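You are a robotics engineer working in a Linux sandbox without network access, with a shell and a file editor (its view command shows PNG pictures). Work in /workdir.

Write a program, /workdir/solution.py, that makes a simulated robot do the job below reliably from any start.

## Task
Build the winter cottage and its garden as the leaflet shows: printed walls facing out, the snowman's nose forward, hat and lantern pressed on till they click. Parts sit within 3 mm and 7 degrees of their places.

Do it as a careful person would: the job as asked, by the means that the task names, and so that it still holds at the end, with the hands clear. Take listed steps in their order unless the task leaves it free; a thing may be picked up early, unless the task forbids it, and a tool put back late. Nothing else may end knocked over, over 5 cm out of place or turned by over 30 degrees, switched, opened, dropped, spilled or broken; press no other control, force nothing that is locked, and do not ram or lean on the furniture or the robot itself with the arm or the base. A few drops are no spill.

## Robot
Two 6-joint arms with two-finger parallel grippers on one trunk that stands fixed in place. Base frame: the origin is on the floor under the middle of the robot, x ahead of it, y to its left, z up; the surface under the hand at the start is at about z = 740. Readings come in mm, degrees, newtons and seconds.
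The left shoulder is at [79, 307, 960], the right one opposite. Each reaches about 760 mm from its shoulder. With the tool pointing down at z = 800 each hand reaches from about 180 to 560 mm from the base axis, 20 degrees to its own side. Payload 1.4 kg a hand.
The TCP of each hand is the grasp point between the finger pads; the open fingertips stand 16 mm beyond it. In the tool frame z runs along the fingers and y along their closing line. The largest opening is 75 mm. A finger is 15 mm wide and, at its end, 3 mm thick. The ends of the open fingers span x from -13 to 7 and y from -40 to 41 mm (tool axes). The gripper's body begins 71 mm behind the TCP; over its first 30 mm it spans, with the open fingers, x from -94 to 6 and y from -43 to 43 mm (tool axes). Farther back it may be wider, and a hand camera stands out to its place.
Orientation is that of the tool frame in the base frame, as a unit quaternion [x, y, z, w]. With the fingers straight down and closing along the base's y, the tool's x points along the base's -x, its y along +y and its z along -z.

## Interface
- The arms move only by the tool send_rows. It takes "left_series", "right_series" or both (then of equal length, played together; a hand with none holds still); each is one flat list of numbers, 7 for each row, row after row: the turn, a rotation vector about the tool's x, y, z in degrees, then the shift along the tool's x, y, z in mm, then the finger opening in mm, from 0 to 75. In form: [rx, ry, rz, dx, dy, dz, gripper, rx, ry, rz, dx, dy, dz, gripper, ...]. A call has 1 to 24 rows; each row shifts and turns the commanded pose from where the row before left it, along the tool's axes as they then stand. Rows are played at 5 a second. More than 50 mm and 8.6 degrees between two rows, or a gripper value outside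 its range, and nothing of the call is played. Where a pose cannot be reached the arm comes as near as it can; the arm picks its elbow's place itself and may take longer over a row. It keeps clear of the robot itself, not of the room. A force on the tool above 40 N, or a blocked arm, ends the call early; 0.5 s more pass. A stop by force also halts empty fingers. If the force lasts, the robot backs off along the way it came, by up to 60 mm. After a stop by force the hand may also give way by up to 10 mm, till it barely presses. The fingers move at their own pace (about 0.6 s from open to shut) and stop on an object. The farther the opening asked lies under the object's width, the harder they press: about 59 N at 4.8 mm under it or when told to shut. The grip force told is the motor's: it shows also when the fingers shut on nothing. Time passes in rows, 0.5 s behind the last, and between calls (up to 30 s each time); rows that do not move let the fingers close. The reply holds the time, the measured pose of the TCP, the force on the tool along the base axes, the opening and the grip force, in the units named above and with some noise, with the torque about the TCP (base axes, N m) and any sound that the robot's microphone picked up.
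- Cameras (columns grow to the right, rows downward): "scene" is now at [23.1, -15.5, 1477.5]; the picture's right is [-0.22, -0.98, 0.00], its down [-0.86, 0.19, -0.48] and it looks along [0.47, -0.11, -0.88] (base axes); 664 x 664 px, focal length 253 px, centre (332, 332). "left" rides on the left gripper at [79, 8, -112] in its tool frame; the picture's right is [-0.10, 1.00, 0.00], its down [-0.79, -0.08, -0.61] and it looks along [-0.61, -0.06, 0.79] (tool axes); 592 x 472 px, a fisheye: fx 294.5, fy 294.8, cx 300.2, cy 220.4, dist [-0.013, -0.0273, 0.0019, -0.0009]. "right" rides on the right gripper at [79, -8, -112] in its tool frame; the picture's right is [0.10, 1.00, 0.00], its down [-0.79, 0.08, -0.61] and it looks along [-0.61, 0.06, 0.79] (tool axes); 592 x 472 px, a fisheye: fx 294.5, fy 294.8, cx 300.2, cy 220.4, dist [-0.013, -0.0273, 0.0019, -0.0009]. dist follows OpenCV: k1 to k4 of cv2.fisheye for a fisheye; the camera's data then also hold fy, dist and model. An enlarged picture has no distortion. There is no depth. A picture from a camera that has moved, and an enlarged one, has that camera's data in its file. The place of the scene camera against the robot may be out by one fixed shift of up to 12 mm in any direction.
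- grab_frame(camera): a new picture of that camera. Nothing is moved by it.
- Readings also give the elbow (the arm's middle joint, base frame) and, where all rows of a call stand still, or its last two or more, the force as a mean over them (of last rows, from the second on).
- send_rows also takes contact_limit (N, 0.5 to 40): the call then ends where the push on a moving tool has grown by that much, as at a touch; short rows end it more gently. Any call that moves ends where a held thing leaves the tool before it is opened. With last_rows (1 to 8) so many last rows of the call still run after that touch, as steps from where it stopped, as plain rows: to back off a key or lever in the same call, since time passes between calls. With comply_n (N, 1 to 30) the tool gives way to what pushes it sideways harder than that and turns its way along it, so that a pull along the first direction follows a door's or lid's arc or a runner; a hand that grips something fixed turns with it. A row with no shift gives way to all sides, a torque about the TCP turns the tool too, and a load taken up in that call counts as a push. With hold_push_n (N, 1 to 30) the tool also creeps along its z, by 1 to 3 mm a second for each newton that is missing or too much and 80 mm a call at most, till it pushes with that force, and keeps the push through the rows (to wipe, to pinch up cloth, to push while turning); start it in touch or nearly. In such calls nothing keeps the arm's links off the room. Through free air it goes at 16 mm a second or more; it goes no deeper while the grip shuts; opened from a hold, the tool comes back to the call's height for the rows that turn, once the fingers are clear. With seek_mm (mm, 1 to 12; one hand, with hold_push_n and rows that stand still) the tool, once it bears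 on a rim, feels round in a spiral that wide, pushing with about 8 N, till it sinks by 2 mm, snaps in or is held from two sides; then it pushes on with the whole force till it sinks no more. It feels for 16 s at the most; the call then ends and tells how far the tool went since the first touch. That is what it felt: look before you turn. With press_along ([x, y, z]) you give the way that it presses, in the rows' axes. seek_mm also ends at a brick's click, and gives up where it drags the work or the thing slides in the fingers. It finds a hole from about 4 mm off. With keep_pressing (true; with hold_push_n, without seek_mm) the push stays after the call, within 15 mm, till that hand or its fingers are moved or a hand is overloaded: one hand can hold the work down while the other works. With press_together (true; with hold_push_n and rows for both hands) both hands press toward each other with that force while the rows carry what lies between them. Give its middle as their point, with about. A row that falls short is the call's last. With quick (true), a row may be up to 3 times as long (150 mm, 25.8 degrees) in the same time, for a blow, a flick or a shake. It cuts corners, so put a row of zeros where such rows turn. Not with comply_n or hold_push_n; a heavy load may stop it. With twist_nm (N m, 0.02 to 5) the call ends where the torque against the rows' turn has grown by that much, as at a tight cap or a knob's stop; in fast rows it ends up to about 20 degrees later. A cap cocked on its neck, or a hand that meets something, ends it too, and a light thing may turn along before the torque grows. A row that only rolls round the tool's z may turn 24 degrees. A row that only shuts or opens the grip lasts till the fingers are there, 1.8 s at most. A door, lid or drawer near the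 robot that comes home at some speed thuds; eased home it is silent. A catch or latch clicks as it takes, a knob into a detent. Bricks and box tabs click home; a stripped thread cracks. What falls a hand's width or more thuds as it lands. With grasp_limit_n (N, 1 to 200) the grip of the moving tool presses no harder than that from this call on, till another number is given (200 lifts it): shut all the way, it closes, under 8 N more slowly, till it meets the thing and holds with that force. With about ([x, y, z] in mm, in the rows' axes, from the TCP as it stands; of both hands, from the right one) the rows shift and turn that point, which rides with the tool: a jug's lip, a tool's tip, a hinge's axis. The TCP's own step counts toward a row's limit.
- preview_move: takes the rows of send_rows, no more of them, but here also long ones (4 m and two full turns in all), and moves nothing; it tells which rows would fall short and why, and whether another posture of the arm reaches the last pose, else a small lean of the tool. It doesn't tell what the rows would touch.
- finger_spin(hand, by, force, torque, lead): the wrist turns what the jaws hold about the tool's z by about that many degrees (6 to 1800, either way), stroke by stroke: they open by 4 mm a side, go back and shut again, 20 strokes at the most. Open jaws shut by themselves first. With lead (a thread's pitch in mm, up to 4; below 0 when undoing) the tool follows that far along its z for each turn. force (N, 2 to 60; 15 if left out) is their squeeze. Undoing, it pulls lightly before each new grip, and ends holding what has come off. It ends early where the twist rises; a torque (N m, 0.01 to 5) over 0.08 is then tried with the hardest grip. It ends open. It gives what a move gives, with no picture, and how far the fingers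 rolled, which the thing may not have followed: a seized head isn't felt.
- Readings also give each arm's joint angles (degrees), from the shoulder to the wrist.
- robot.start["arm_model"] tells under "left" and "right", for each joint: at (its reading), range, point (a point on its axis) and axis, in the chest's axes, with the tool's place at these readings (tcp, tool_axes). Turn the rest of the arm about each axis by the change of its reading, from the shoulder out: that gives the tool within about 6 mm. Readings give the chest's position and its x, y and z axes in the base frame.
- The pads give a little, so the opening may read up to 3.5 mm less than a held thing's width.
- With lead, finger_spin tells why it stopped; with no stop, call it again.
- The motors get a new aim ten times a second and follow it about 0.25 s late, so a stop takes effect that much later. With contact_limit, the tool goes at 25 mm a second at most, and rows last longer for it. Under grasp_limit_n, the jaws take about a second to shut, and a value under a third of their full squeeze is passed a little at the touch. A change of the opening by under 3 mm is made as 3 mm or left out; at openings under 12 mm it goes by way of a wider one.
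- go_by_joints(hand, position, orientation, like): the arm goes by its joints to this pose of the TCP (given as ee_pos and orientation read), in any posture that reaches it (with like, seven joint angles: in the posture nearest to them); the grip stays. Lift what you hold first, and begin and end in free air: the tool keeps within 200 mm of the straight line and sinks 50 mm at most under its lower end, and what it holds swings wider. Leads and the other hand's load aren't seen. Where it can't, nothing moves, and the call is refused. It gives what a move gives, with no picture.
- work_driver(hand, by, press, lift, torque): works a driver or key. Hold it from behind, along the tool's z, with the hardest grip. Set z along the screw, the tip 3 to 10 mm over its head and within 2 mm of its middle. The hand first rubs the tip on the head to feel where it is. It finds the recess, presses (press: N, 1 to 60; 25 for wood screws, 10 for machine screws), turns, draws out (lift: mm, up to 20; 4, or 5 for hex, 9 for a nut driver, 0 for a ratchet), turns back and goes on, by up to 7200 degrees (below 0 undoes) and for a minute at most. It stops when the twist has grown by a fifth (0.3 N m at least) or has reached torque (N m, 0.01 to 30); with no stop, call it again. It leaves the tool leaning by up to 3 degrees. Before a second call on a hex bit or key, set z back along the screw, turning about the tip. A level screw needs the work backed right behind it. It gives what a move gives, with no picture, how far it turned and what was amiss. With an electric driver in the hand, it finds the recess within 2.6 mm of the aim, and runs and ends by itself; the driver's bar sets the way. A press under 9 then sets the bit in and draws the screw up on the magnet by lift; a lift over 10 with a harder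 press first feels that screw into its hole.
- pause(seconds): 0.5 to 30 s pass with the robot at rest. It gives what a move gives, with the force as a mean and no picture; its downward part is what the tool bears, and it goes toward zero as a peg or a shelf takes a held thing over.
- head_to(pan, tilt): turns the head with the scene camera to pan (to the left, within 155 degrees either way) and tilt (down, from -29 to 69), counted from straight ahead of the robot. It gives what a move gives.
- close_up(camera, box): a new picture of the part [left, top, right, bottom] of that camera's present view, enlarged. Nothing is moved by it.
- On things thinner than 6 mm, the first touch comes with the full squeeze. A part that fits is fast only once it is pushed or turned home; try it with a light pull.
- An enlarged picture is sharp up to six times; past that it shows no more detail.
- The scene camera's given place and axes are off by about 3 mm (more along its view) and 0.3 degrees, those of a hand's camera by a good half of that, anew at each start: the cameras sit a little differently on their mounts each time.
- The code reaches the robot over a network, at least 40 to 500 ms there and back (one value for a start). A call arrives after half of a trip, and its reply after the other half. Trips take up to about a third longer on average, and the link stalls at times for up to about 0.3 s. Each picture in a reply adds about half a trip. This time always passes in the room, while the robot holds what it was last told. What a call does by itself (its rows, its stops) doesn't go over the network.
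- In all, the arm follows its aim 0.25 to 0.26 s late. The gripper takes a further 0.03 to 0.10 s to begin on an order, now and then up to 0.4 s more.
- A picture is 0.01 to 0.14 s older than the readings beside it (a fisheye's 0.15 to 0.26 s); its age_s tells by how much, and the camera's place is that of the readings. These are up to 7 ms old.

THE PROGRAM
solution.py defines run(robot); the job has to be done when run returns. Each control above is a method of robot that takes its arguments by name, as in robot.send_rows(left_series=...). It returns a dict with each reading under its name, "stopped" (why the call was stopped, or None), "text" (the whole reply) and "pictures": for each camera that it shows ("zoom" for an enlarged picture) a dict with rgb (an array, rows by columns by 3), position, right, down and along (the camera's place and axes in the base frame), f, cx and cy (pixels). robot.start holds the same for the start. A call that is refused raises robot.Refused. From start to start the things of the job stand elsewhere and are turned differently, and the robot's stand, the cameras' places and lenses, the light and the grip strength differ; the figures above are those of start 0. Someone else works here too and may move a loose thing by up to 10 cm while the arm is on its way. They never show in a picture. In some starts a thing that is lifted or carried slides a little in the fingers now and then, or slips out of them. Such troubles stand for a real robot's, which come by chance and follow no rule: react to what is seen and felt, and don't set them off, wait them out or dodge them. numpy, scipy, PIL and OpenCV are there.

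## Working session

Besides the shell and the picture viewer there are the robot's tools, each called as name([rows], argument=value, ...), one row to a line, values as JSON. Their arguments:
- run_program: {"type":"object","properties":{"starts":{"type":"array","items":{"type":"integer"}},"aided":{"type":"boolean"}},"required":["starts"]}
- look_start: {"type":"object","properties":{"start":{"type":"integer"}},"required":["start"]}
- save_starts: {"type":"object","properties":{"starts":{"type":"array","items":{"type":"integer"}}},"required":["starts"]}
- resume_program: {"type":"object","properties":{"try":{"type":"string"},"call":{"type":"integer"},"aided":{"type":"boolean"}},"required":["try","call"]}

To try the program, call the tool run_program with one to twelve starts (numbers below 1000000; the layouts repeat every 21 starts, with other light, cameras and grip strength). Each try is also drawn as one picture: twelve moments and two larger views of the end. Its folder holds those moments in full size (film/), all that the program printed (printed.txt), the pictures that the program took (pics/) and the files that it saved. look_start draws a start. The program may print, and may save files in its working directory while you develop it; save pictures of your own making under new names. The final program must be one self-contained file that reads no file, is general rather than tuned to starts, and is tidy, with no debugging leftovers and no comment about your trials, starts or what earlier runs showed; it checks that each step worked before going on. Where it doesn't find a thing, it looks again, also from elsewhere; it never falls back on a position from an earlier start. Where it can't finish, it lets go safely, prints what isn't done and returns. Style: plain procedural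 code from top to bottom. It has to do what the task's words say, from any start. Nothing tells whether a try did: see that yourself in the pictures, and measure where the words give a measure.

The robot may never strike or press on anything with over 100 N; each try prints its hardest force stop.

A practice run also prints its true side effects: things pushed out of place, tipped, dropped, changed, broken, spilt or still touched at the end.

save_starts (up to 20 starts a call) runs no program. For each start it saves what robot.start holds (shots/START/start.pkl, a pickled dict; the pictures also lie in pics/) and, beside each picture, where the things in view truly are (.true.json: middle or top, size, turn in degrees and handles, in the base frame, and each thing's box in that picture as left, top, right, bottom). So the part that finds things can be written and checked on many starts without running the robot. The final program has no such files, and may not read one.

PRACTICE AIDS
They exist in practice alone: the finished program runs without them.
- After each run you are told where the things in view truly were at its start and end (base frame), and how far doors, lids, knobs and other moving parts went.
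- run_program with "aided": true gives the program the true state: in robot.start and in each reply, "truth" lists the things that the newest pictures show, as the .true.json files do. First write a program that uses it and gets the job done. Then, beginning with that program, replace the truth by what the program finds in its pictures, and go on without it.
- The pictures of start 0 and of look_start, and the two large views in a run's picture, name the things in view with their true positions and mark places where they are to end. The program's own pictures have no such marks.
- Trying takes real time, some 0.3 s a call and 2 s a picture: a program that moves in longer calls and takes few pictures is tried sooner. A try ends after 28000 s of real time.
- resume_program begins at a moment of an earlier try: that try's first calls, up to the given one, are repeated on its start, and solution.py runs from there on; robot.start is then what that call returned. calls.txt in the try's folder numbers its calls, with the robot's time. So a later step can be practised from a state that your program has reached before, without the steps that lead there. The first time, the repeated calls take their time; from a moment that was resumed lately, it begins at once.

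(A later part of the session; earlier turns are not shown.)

```bash
cd /workdir; wc -l dev/*.py
```

```text
   371 dev/act.py
   297 dev/arm.py
    50 dev/base_exp.py
    19 dev/build.py
   134 dev/dev.py
    38 dev/e1.py
   138 dev/e10.py
    23 dev/e11.py
    18 dev/e12.py
    20 dev/e13.py
    22 dev/e14.py
    25 dev/e15.py
    15 dev/e16.py
     7 dev/e17.py
    15 dev/e2.py
    26 dev/e3.py
    48 dev/e4.py
    51 dev/e5.py
    42 dev/e6.py
    36 dev/e7.py
    22 dev/e8.py
    48 dev/e9.py
     7 dev/ed.py
   118 dev/find.py
   175 dev/geo.py
     8 dev/head.py
   167 dev/job.py
   112 dev/kin.py
    52 dev/lib.py
    16 dev/lint.py
   368 dev/look.py
    43 dev/main.py
    13 dev/map.py
    20 dev/ortho.py
    29 dev/pl.py
    27 dev/pl2.py
   220 dev/plan.py
   141 dev/room.py
   203 dev/shapes.py
    14 dev/sheet.py
   184 dev/survey.py
   194 dev/vis.py
  3576 total
```

```bash
cd /workdir/dev; cat shapes.py arm.py
```

```text
# ---------------------------------------------------------------- the kit

SLOTS = {"door": (0, 0.5, 0), "back": (0, 69.5, 180), "left": (-38.5, 35, -90), "right": (38.5, 35, 90),
         "front left": (-68, -76, 0), "front right": (68, -76, 0),
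         "far left": (-117, -34, -90), "far right": (117, -34, 90)}
HOLES = {"green tree": (-94, 56), "teal tree": (94, 56), "gold tree": (-78, -16), "lamp post": (-38, -38),
         "snowman body": (70, -34)}
GATE = [(-23, -76), (23, -76)]
RECESS = (0, 35)
RACK_SLOTS = [(x, y) for x in (-52, 52) for y in (-60, -20, 20, 60)]
HOLDER_HOLES = [(-60, 55), (0, 55), (60, 55), (-60, -5), (0, -5)]
HOLDER_POSTS = [(-60, -59), (0, -59)]
PEG_DEPTH, RECESS_DEPTH = 10.0, 4.0


def paint(form, material, x0, x1, y0, y1, z0, z1):
    inside = ((form["skin"][:, :3] >= (x0, y0, z0)) & (form["skin"][:, :3] <= (x1, y1, z1))).all(1)
    form["materials"] = np.where(inside, material, form["materials"])


def base_shape():
    marks = [loop_marks(rectangle(0, 0, 260, 180, 0), 6, 1), circle_marks(18.7, 0, RECESS, 3, -1)]
    for x, y, angle in SLOTS.values():
        marks.append(loop_marks(rectangle(x, y, *((3.6, 41) if angle % 180 else (41, 3.6)), 0), 3, -1))
    marks += [circle_marks(9.5, 0, hole, 2.5, -1) for hole in HOLES.values()]
    marks += [loop_marks(rectangle(x, y, 13, 13, 0), 2.5, -1) for x, y in GATE]
    form = shape([(box(-130, 130, -90, 90, -18, 0), "")], marks, step=7)
    paint(form, "snow", -129, 129, -89, 89, -1, 1)
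    paint(form, "", -45, 45, -82, 75, -1, 1)
    for x, y in HOLES.values():
        paint(form, "", x - 11, x + 11, y - 11, y + 11, -1, 1)
        paint(form, "hole", x - 6, x + 6, y - 6, y + 6, -1, 1)
    return form


def rack_shape():
    marks = [loop_marks(rectangle(0, 0, 190, 160, 0), 6)]
    return shape([(box(-95, 95, -80, 80, -16, 0), "")], marks, step=7)


def holder_shape():
    marks = [loop_marks(rectangle(0, 0, 170, 160, 0), 6)] + [circle_marks(9.5, 0, c, 2.5, -1) for c in HOLDER_HOLES]
    return shape([(box(-85, 85, -80, 80, -12, 0), "")], marks, step=7)


def leaflet_shape():
    sheet = rectangle(0, 148.5, 420, 297, 0)
    corners = apply(pose(turn("x", 60)), sheet)
    marks = loop_marks(sheet, 8, 1) @ np.kron(np.eye(3), turn("x", 60).T)
    return whole([solid(np.vstack([corners, corners * (1, 0, 0) + (0, 190, 0)]))], [marks], [], None, [])


def upright(outline, y):
    return [(x, y, z) for x, z in outline]


def flat_shape(outlines, edge, material, prints=()):
    """A part of 3 mm board with a tab: convex outlines, the outer edge, and printed fields on the face toward -y."""
    tab = [(-20, 0), (-20, -10), (20, -10), (20, 0)]
    pieces = [(np.array(upright(o, -1.5) + upright(o, 1.5), float), material) for o in list(outlines) + [tab]]
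    marks = [loop_marks(upright(edge + tab, y)) for y in (-1.5, 1.5)]
    marks += [line_marks((x, -1.5, z), (x, 1.5, z), 1.0, trim=0.3) for x, z in edge + tab[1:3]]
    for _, x0, x1, z0, z1 in prints:
        marks.append(loop_marks(upright([(x0, z0), (x1, z0), (x1, z1), (x0, z1)], -1.5)))
    form = shape(pieces, marks)
    if prints:
        paint(form, "blue", -39, 39, -2, -1.4, 1, 97)
    for colour, x0, x1, z0, z1 in prints:
        paint(form, "", x0 - 2, x1 + 2, -2, -1.4, z0 - 2, z1 + 2)
        paint(form, colour, x0 + 3, x1 - 3, -2, -1.4, z0 + 3, z1 - 3)
    return form


def wall_shape(outline, prints):
    return flat_shape([outline], outline, "", prints)


def fence_shape():
    pickets = [[(x + 4, 0), (x + 4, 26.5), (x, 30.5), (x - 4, 26.5), (x - 4, 0)] for x in range(30, -31, -12)]
    rails = [[(-34, z0), (34, z0), (34, z1), (-34, z1)] for z0, z1 in ((0, 7), (16, 21))]
    edge = [(34, 0)]
    for picket in pickets:
        edge += [(picket[0][0], 21)] + picket[1:4] + [(picket[4][0], 21)]
    return flat_shape(pickets + rails, edge + [(-34, 0)], "white")


def roof_shape():
    pieces, marks = [(box(-9, 9, -9, 9, 44, 75), "")], []
    for s in (-1, 1):
        section = [(0, 53.1), (51 * s, 2.1), (48.9 * s, 0), (0, 48.9)]
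        pieces.append((np.array(upright(section, -46) + upright(section, 46)), "purple"))
        marks += [line_marks((x, -46, z), (x, 46, z)) for x, z in section[1:3]]
        marks += [line_marks(*upright(ends, y)) for y in (-46, 46) for ends in (section[:2], section[2:])]
        marks += [line_marks((9 * s, y, 45), (9 * s, y, 75)) for y in (-9, 9)]
    form = shape(pieces, marks + [loop_marks(rectangle(0, 0, 18, 18, 75))], step=4)
    paint(form, "", -16, 16, -47, 47, 0, 76)
    paint(form, "white", -7, 7, -45, -10, 46, 54)
    paint(form, "white", -7, 7, 10, 45, 46, 54)
    form["materials"][form["skin"][:, 5] < 0.3] = ""
    return form


def ball(r, centre, z0, z1, height=None):
    """Profile of a ball between two heights."""
    a = np.linspace(*np.arcsin(np.clip((np.array([z0, z1]) - centre) / (height or r), -0.995, 0.995)), 8)
    return list(zip(r * np.cos(a), centre + (height or r) * np.sin(a)))


def tube(r, z0, z1):
    return [(r, z0), (r, z1)]


def tree_shape(colour, radius, height):
    cone = [(radius - 1.2, 17), (radius - 0.2, 22), (5.4, height - 11), (0.5, height)]
    return turned_shape([(tube(9, 0, 13), ""), (tube(5, 13, 17), ""), (cone, colour)],
                        [(9, 0), (9, 13), (radius - 1.2, 17)], step=2.5)


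def head_shape():
    nose = apply(pose(turn("x", 90), (0, 0, 8.3)), np.vstack([ring(2.2, 10.5, 8), ring(0.5, 17, 8)]))
    marks = [line_marks((2.1 * s, -11, 8.3), (0.5 * s, -17, 8.3), 0.5) for s in (-1, 1)]
    for s in (-1, 1):
        eye = pose(turn("z", 22.5 * s) @ turn("x", 71), (0, 0, 8.5))
        rim = circle_marks(1.15, 11.15, bright=-1)
        marks.append(np.hstack([apply(eye, rim[:, :3]), rim[:, 3:] @ np.kron(np.eye(2), eye[:3, :3].T)]))
    form = turned_shape([(ball(11, 8.5, 0, 17), "white")], [(7, 17), (2.4, 17)], [(nose, "orange")], marks, 1.0)
    paint(form, "", -3.5, 3.5, -3.5, 3.5, -1, 18)
    for x in (-4.2, 4.2):
        paint(form, "black", x - 0.7, x + 0.7, -12, -5, 11.4, 12.8)
    paint(form, "black", -1.6, 1.6, -1.6, 1.6, -1, 18)
    return form


def gate_post_shape():
    marks = [loop_marks(rectangle(0, 0, 12, 12, z), 1.5) for z in (0, 44)]
    marks += [line_marks((x, y, 0), (x, y, 44)) for x in (-6, 6) for y in (-6, 6)]
    return turned_shape([(ball(4.5, 48, 44, 52.5), "white")], [], [(box(-6, 6, -6, 6, 0, 44), "red")], marks)


def kit_shapes():
    gable = [(40, 0), (40, 58), (0, 98), (-40, 58), (-40, 0)]
    side = [(32.5, 0), (32.5, 56.5), (-32.5, 56.5), (-32.5, 0)]
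    return {
        "base": base_shape(), "rack": rack_shape(), "holder": holder_shape(), "leaflet": leaflet_shape(),
        "door gable": wall_shape(gable, [("red", -13.5, 13.5, 0.5, 45)]),
        "window gable": wall_shape(gable, [("yellow", -31, -7, 17, 45), ("yellow", 7, 31, 17, 45)]),
        "side wall": wall_shape(side, [("yellow", -14.5, 14.5, 16, 44)]),
        "fence": fence_shape(), "roof": roof_shape(), "gate post": gate_post_shape(), "snowman head": head_shape(),
        "green tree": tree_shape("green", 16, 97), "teal tree": tree_shape("teal", 14, 79),
        "gold tree": tree_shape("gold", 12, 61),
        "tea light": turned_shape([(tube(18, 0, 17), "white"), ([(2, 17), (4, 24), (3, 30), (0.5, 36)], "orange")],
                                  [(18, 0), (18, 17)]),
        "snowman body": turned_shape([(tube(9, 0, 13), "white"), (ball(14.3, 25.5, 13, 37), "white"),
                                      (tube(9.6, 37, 39.5), "red"), (tube(2, 39.5, 63.5), "")],
                                     [(9, 0), (9.6, 37), (9.6, 39.5), (2, 63.5)]),
        "lamp post": turned_shape([(tube(9, 0, 13), "black"), ([(5.2, 13), (5.2, 25), (3.3, 30)], "black"),
                                   (tube(3.3, 30, 62), "black"), (tube(4.7, 62, 64.5), "black"),
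                                   (tube(2, 64.5, 70), "black")], [(9, 0), (9, 13), (4.7, 62), (4.7, 64.5), (2, 70)]),
        "hat": turned_shape([(tube(10.5, 0, 1.6), "black"), ([(6.6, 1.6), (7, 13.5)], "black")],
                            [(10.5, 0), (10.5, 1.6), (7, 13.5)], step=1.5),
        "lantern": turned_shape([(tube(7, 0, 9), "yellow"), ([(7, 9), (7.8, 14)], "yellow"),
                                 ([(8.8, 14), (8.8, 15), (1.5, 21)], "black")], [(7, 0), (3, 0), (7.8, 14), (8.8, 14)], step=1.5)}


def finger_corners(sign, opening):
    tip = [(16, -3, 3), (-4, -22, 6), (-30, -46, 13)]
    root = [(-30, -46, 13), (-52, -94, 23), (-70, -94, 23)]
    return [np.array([(x, sign * (opening / 2 + y), z) for z, back, thick in rows for x in (back, 7)
                      for y in (0, thick)], float) for rows in (tip, root)]


def hand_shape(hand, opening):
    y = 8 * SIDE[hand]
    pieces = finger_corners(-1, opening) + finger_corners(1, opening)
    pieces += [box(-94, 6, -43, 43, -88, -66), np.vstack([ring(30, z, 8, (-44, 0)) for z in (-145, -88)]),
               box(-20, 72, y - 8, y + 8, -128, -117)]
    return whole([solid(corners) for corners in pieces], [], [], None, [])


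def building_steps():
    """The parts in the leaflet's order, each with what it sits on and its pose on that."""
    def slot(name):
        x, y, angle = SLOTS[name]
        return "base", pose(turn("z", angle), (x, y, 0))

    steps = {"tea light": ("base", pose(None, RECESS + (-RECESS_DEPTH,))),
             "door gable": slot("door"), "window gable": slot("back"),
             "side wall 1": slot("right"), "side wall 2": slot("left"), "roof": ("base", pose(None, RECESS + (49.1,)))}
    for name in ("green tree", "teal tree", "gold tree", "snowman body", "lamp post"):
        steps[name] = "base", pose(None, HOLES[name] + (-PEG_DEPTH,))
    for name, on, height in (("lantern", "lamp post", 64.5), ("snowman head", "snowman body", 39.5),
                             ("hat", "snowman body", 56.5)):
        steps[name] = on, pose(None, (0, 0, height))
    for k, place in enumerate(GATE):
        steps["gate post %d" % (k + 1)] = "base", pose(None, place + (-PEG_DEPTH,))
    for k, place in enumerate(("far right", "far left", "front right", "front left")):
        steps["fence %d" % (k + 1)] = slot(place)
    return steps


STEPS = building_steps()


# ---------------------------------------------------------------- where a hand truly is

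STIFFNESS = np.array([80, 80, 80, 10, 10, 10.0])  # N m per radian
FRICTION = np.array([0.34, 0.98, 0.45, 0.5, 0.6, 0.5])  # degrees by which a turning joint trails its aim
SCATTER = np.array([0.09, 0.1, 0.17, 0.17, 0.09, 0.09])  # degrees by which a short step goes astray
MIDDLE = np.array([450.0, 0, 760])
ERRORS = np.hstack([  # how far each unknown of an arm may be off: its stand, its camera's seat, then those of slack()
    (9, 9, 3), [0.007] * 3, [1.5] * 3, [0.004] * 3, [0.12] * 6, (1.5, 0.6, 0.7, 3.5, 1.8, 2.2), [0.3] * 4, [0.12] * 2,
    [0.07] * 3])
PASSING, OFFSETS = slice(12, 18), slice(18, 24)


def new_arm(start, hand):
    """What is known of an arm. Its joints' offsets turn the hand about the TCP of the start rather than shift it."""
    q, mixing = best_joints(start, hand), np.eye(len(ERRORS))
    arm = {"hand": hand, "q": q, "aim": q, "way": np.zeros(6), "bias": np.array([0, -0.2, 0, 0, 0, 0]), "opening": 75.0,
           "snapped": False, "t": 0.0, "width": start[hand + "_width"], "holds": None, "lens": make_view(start["pictures"][hand])}
    mixing[:3, OFFSETS] = -levers(arm, q)
    arm.update(errors=np.hstack([0 * ERRORS[:-3], -0.13, -0.07, -0.03]), doubt=mixing @ np.diag(ERRORS ** 2) @ mixing.T,
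               seat=inv(forward(hand, q)) @ arm["lens"]["T"])
    return arm


def slack(hand, q, way):
    """How the links stand off their motors per unit of: passing errors, offsets, sag, and play under load and motion."""
    points, axes, T = arm_frames(hand, q)
    lever = -np.cross(axes, apply(T, (-30, 0, -90)) - points)[:, 2]
    E = np.eye(6)
    return np.hstack([E, E, (E * lever / (300, 300, 300, 100, 100, 100))[:, 1:5], (E * np.tanh(lever / 15))[:, 3:5],
                      (E * way)[:, [0, 4, 5]]])


def stand(arm):
    return shifted(np.eye(4), MIDDLE, arm["errors"][:6])


def link_angles(arm):
    return arm["q"] + slack(arm["hand"], arm["q"], arm["way"]) @ arm["errors"][12:]


def tool_pose(arm):
    return stand(arm) @ forward(arm["hand"], link_angles(arm))


def camera_pose(arm):
    return tool_pose(arm) @ shifted(arm["seat"], arm["seat"][:3, 3], arm["errors"][6:12])


def carried(twists, start, end):
    """Twists (columns) about one point, told about another."""
    return np.vstack([twists[:3] + np.cross(twists[3:].T, end - start).T, twists[3:]])


def camera_effects(arm, pivot):
    """The twist of the hand's camera about the pivot, per unit of each unknown."""
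    points, axes, T = arm_frames(arm["hand"], link_angles(arm))
    joints = np.radians(np.vstack([np.cross(axes, pivot - points).T, axes.T]))
    return np.hstack([carried(np.eye(6), MIDDLE, pivot),
                      carried(np.kron(np.eye(2), T[:3, :3]), apply(T, arm["seat"][:3, 3]), pivot),
                      joints @ slack(arm["hand"], arm["q"], arm["way"])])


def camera_doubt(arm, pivot):
    effects = camera_effects(arm, pivot)
    return effects @ arm["doubt"] @ effects.T


def learn_errors(arm, pivot, own, found):
    """Updates an arm's unknowns from a fit of something whose place is known, but for the covariance own."""
    effects = camera_effects(arm, pivot)
    gain = arm["doubt"] @ effects.T @ np.linalg.inv(effects @ arm["doubt"] @ effects.T + own)
    rest = np.eye(len(ERRORS)) - gain @ effects
    doubt = rest @ arm["doubt"] @ rest.T + gain @ (found["cov"] + own) @ gain.T
    arm["errors"], arm["doubt"] = arm["errors"] - gain @ found["twist"], (doubt + doubt.T) / 2


def note_reply(arm, reply):
    """Takes in new readings; the passing errors fade with the way gone."""
    q = best_joints(reply, arm["hand"])
    step = q - arm["q"]
    kept = np.ones(len(ERRORS))
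    kept[PASSING] = np.exp(-np.linalg.norm(step) / 60) * np.where(np.abs(step) > 0.1, 0.9, 1)
    arm["errors"] = kept * arm["errors"]
    arm["doubt"] = arm["doubt"] * np.outer(kept, kept) + np.diag((1 - kept ** 2) * ERRORS ** 2)
    arm["q"], arm["width"], arm["t"] = q, reply[arm["hand"] + "_width"], reply["t"]
    arm["snapped"] = arm["snapped"] or "snap" in reply["text"]


# ---------------------------------------------------------------- moving

def sync_command(cell, arm):
    """Sets the arm's command to where the arm stands."""
    T, arm["aim"] = forward(arm["hand"], arm["q"]), arm["q"]
    try:
        note_reply(arm, cell["robot"].go_by_joints(
            hand=arm["hand"], position=T[:3, 3].tolist(), like=np.insert(arm["q"], 2, 0).tolist(),
            orientation=Rotation.from_matrix(T[:3, :3]).as_quat().tolist()))
    except cell["robot"].Refused as refusal:
        say("REFUSED", refusal)
        print("the %s arm's command wasn't set anew: %s" % (arm["hand"], refusal))


def send_aims(cell, arm, aims, **options):
    """Sends the motors through these aims, a row or more for each. Returns why it was stopped, or None."""
    hand, rows = arm["hand"], []
    for aim in aims:
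        for n in range(1, 60):
            poses = [forward(hand, q) for q in np.linspace(arm["aim"], aim, n + 1)]
            steps = [inv(a) @ b for a, b in zip(poses, poses[1:])]
            steps = np.array([np.hstack([np.degrees(rotvec(step[:3, :3])), step[:3, 3]]) for step in steps])
            if np.linalg.norm(steps[:, :3], axis=1).max() < 8.5 and np.linalg.norm(steps[:, 3:], axis=1).max() < 49:
                break
        rows += [step + [float(arm["opening"])] for step in steps.tolist()]
        arm["aim"] = aim
    for part in np.array_split(np.array(rows), (len(rows) + 23) // 24):
        reply = cell["robot"].send_rows(**{hand + "_series": part.ravel().tolist()}, **options)
        note_reply(arm, reply)
        if reply["stopped"]:
            cell["stops"] += 1
            sync_command(cell, arm)
            return reply["stopped"]
    return None


def levers(arm, q, spot=(0, 0, 0)):
    """How a spot, given in the tool's axes, moves per degree of each joint."""
    points, axes, T = arm_frames(arm["hand"], q)
    return np.radians(np.cross(axes, apply(T, spot) - points)).T


def play(cell, arm, links, pushes=None, spot=(0, 0, 0), again=True):
    """Moves through these link angles. The aims lead by the joints' friction, and by what the pushes (N) need.

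    A move without pushes is a free one: it ends at rest, and teaches how far each joint stays off its aim hereabouts.
    Where it ends far off, a row has fallen short: the command is then set anew, and the rest is tried again.
    """
    at, way, motors, bias = link_angles(arm), arm["way"], arm["q"], arm["bias"]
    span = np.abs(np.array(links) - at).max(0)
    moved = span > (0.1, 0.05, 0.05, 0.05, 0.05, 0.05)
    first = (links[min(2, len(links) - 1)] - at) * moved
    aims = [motors + bias + 0.7 * FRICTION * np.sign(first) * (np.abs(first) > 0.05)] if pushes is None else []
    stretch, since, was = np.zeros(6), motors, way
    for k, q in enumerate(links):
        step = (q - at) * (np.abs(q - at) > 0.03) * moved
        back = step * stretch < 0
        stretch, since, was = step + stretch * ~back, np.where(back, motors, since), np.where(back, way, was)
        way, at = np.where(step != 0, np.sign(step), way), at + step
        motors = at - slack(arm["hand"], at, way) @ arm["errors"][12:]
        aims.append(motors + bias + np.sign(stretch) * FRICTION)
        if pushes is not None:
            aims[-1] = aims[-1] + np.degrees(np.degrees(pushes[k] @ levers(arm, at, spot)) / 1000 / STIFFNESS)
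    lead = aims[-1]
    if pushes is None:
        aims += [lead, motors + bias]
    stopped = send_aims(cell, arm, np.clip(aims, JOINT_RANGE[:, 0] + 0.5, JOINT_RANGE[:, 1] - 0.5))
    step, lag = arm["q"] - since, lead - arm["q"]
    arm["way"] = np.clip(was + step * (np.abs(step) > 0.05) / 0.13, -1, 1)
    if pushes is not None or stopped:
        return stopped
    miss = inv(forward(arm["hand"], motors)) @ forward(arm["hand"], arm["q"])
    miss = max(np.linalg.norm(miss[:3, 3]), 3 * np.degrees(np.linalg.norm(rotvec(miss[:3, :3]))))
    if miss > 5.5:
        say("ASTRAY", arm["hand"], "wanted", motors.round(1), "off", (arm["q"] - motors).round(1), round(miss, 1))
        sync_command(cell, arm)
        if again:
            return play(cell, arm, np.linspace(link_angles(arm), links[-1], 5)[1:], again=False) if miss < 40 else "fell short"
    else:
        turned, slipped = step * np.sign(stretch) > SCATTER, (step * stretch <= 0) & (np.abs(step) > 0.12)
        bias = bias + 0.35 * turned * (lag - np.sign(stretch) * FRICTION - bias) - 0.4 * slipped * step
        arm["bias"] = np.clip(bias, lag - FRICTION - SCATTER, lag + FRICTION + SCATTER).clip(-1, 1)
    return None


def on_arc(arm, q, spot, rise):
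    """The link angles q, with the shoulder alone turned so that a spot on the tool rises by so many mm."""
    return q + np.eye(6)[1] * rise / levers(arm, q, spot)[2, 1]


def inch(cell, arm, T, spot, within, above=0, per_degree=0.16):
    """Brings a spot on the tool to its place in the pose T by short steps of few joints. Returns the miss that is left.

    With above, it ends that much higher, where the shoulder alone will lower it onto its place.
    """
    misses = []
    while True:
        now, q = tool_pose(arm), link_angles(arm)
        effects = np.vstack([levers(arm, q, spot), arm_frames(arm["hand"], q)[1].T])
        miss = np.hstack([apply(now, spot) - apply(T, spot), np.degrees(rotvec(now[:3, :3] @ T[:3, :3].T))])
        weights = np.diag([1, 1, 1] + [per_degree] * 3)
        if above:
            arc = effects[:, 1] / effects[2, 1]
            miss, weights[:, 2] = miss - above * arc, -weights @ arc
            weights[2, 2] = 0.16
        effects, miss = weights @ effects, weights @ miss
        trace_inch(arm, miss)
        misses.append(np.linalg.norm(miss))
        stuck = len(misses) > 2 and misses[-1] > max(2.5, 0.8 * misses[-3])
        if misses[-1] < within * (0.92 + 0.08 * len(misses)) or misses[-1] > 12 or stuck or len(misses) > 6:
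            return misses[-1]
        choices = []
        for used in np.indices((2,) * 6).reshape(6, -1).T[1:]:
            step = np.linalg.solve((effects * used).T @ (effects * used) + 0.01 * np.eye(6), -(effects * used).T @ miss)
            astray = ((effects * used * SCATTER * (1.7, 1, 1, 1, 1, 1)) ** 2).sum()
            choices.append((((miss + effects @ step) ** 2).sum() + astray, step))
        step = min(choices, key=lambda choice: choice[0])[1]
        arm["asked"] = step
        play(cell, arm, [q + step] * 2)


def eased(length):
    """Shares of a way, row by row, with a soft start and a softer end; length is counted in full steps."""
    n = int(np.ceil(length)) + 3
    k = np.arange(n)
    speeds = np.minimum(np.minimum(1, 0.45 * (k + 1)), 0.09 * (n - k) ** 1.7)
    return np.cumsum(speeds) / speeds.sum()


def between(A, B, shares, pivot=(0, 0, 0)):
    """Poses on the way from A to B; the pivot, given in their own axes, goes straight."""
    start = apply(A, pivot)
    twist = np.hstack([apply(B, pivot) - start, rotvec(B[:3, :3] @ A[:3, :3].T)])
    return np.array([shifted(A, start, share * twist) for share in shares])


def joints_for(arm, poses):
    return inverse(arm["hand"], inv(stand(arm)) @ np.array(poses))


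def follow(cell, arm, poses, pushes=None, spot=(0, 0, 0)):
    return play(cell, arm, joints_for(arm, poses), pushes, spot)


def glide(cell, arm, T, step=20.0):
    """Moves the tool straight to the pose T, by about so many mm a row."""
    A = tool_pose(arm)
    length = max(np.linalg.norm(T[:3, 3] - A[:3, 3]) / step, np.degrees(np.linalg.norm(rotvec(T[:3, :3] @ A[:3, :3].T))) / 6)
    return follow(cell, arm, between(A, T, eased(length)))


def lifted(T, dz):
    return pose(None, (0, 0, dz)) @ T


def set_fingers(cell, arm, opening, **options):
    arm["opening"] = opening
    send_aims(cell, arm, [arm["aim"]], **options)
    return arm["width"]


def route(cell, arm, T, opening, gap):
    """Link angles, row by row, that take the hand with what it holds to the pose T, by this gap over everything."""
    hand, cloud = arm["hand"], laden_cloud(cell, arm, opening)
    heights = widened(height_map(cell), 12)
    if np.linalg.norm((tool_pose(arm) - T)[:2, 3]) > 60:
        heights = np.maximum(heights, 98)
    ends = [wrist_place(hand, inv(stand(arm)) @ end) for end in (tool_pose(arm), T)]
    for swing in (0, 50, 100, 150):
        places = np.linspace(*ends, 31)
        places[:, 1] += swing * np.sin(np.linspace(0, np.pi, 31)) ** 0.7
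        for _ in range(2):
            poses = np.array([stand(arm) @ forward(hand, q) for q in joints_at(places)])
            points = placed(poses, cloud)
            lift = (height_at(heights, points) - points[..., 2]).max(1) + gap
            lift = np.maximum(gaussian_filter1d(maximum_filter1d(lift, 5), 1.0), lift).clip(0)
            places[:, 2] += np.minimum(np.maximum.accumulate(lift), np.maximum.accumulate(lift[::-1])[::-1])
        if not meets_trunk(arm, poses[2:-2], cloud[::2]).any():
            break
    places[3:-3, 1] = np.minimum(places[3:-3, 1], np.sqrt((REACH - 6) ** 2 - places[3:-3, 2] ** 2))
    rows = [ends[0]]
    for leg in (np.array([ends[0], places[0]]), places, np.array([places[-1], ends[1]])):
        steps = np.abs(np.diff(leg, axis=0))
        steps = np.maximum(np.linalg.norm(steps[:, :3] * (9, 1, 1), axis=1) / (42 if len(leg) > 2 else 25),
                           np.linalg.norm(steps[:, [0, 3, 4, 5]], axis=1) / 7.5)
        gone = np.hstack([0, np.cumsum(steps)])
        if gone[-1] > 0.02:
            rows += list(np.stack([np.interp(gone[-1] * eased(gone[-1]), gone, column) for column in leg.T], 1))
    return joints_at(np.array(rows[1:] or rows))


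def travel(cell, arm, T, opening=None):
    """Takes the hand to the pose T; after a stop it goes on higher up. Tells whether it got there."""
    if opening is not None:
        arm["opening"] = opening
    return any(not play(cell, arm, route(cell, arm, T, arm["opening"], gap)) for gap in (15, 35, 60))


def parking(hand):
    return pose(turn("z", 55 * SIDE[hand]) @ DOWN, (215, 520 * SIDE[hand], 965))


def park(cell, but=None):
    """Takes the hands out of the way."""
    for hand, arm in cell["arms"].items():
        if arm is not but and np.linalg.norm(tool_pose(arm)[:3, 3] - parking(hand)[:3, 3]) > 30:
            travel(cell, arm, parking(hand))
```

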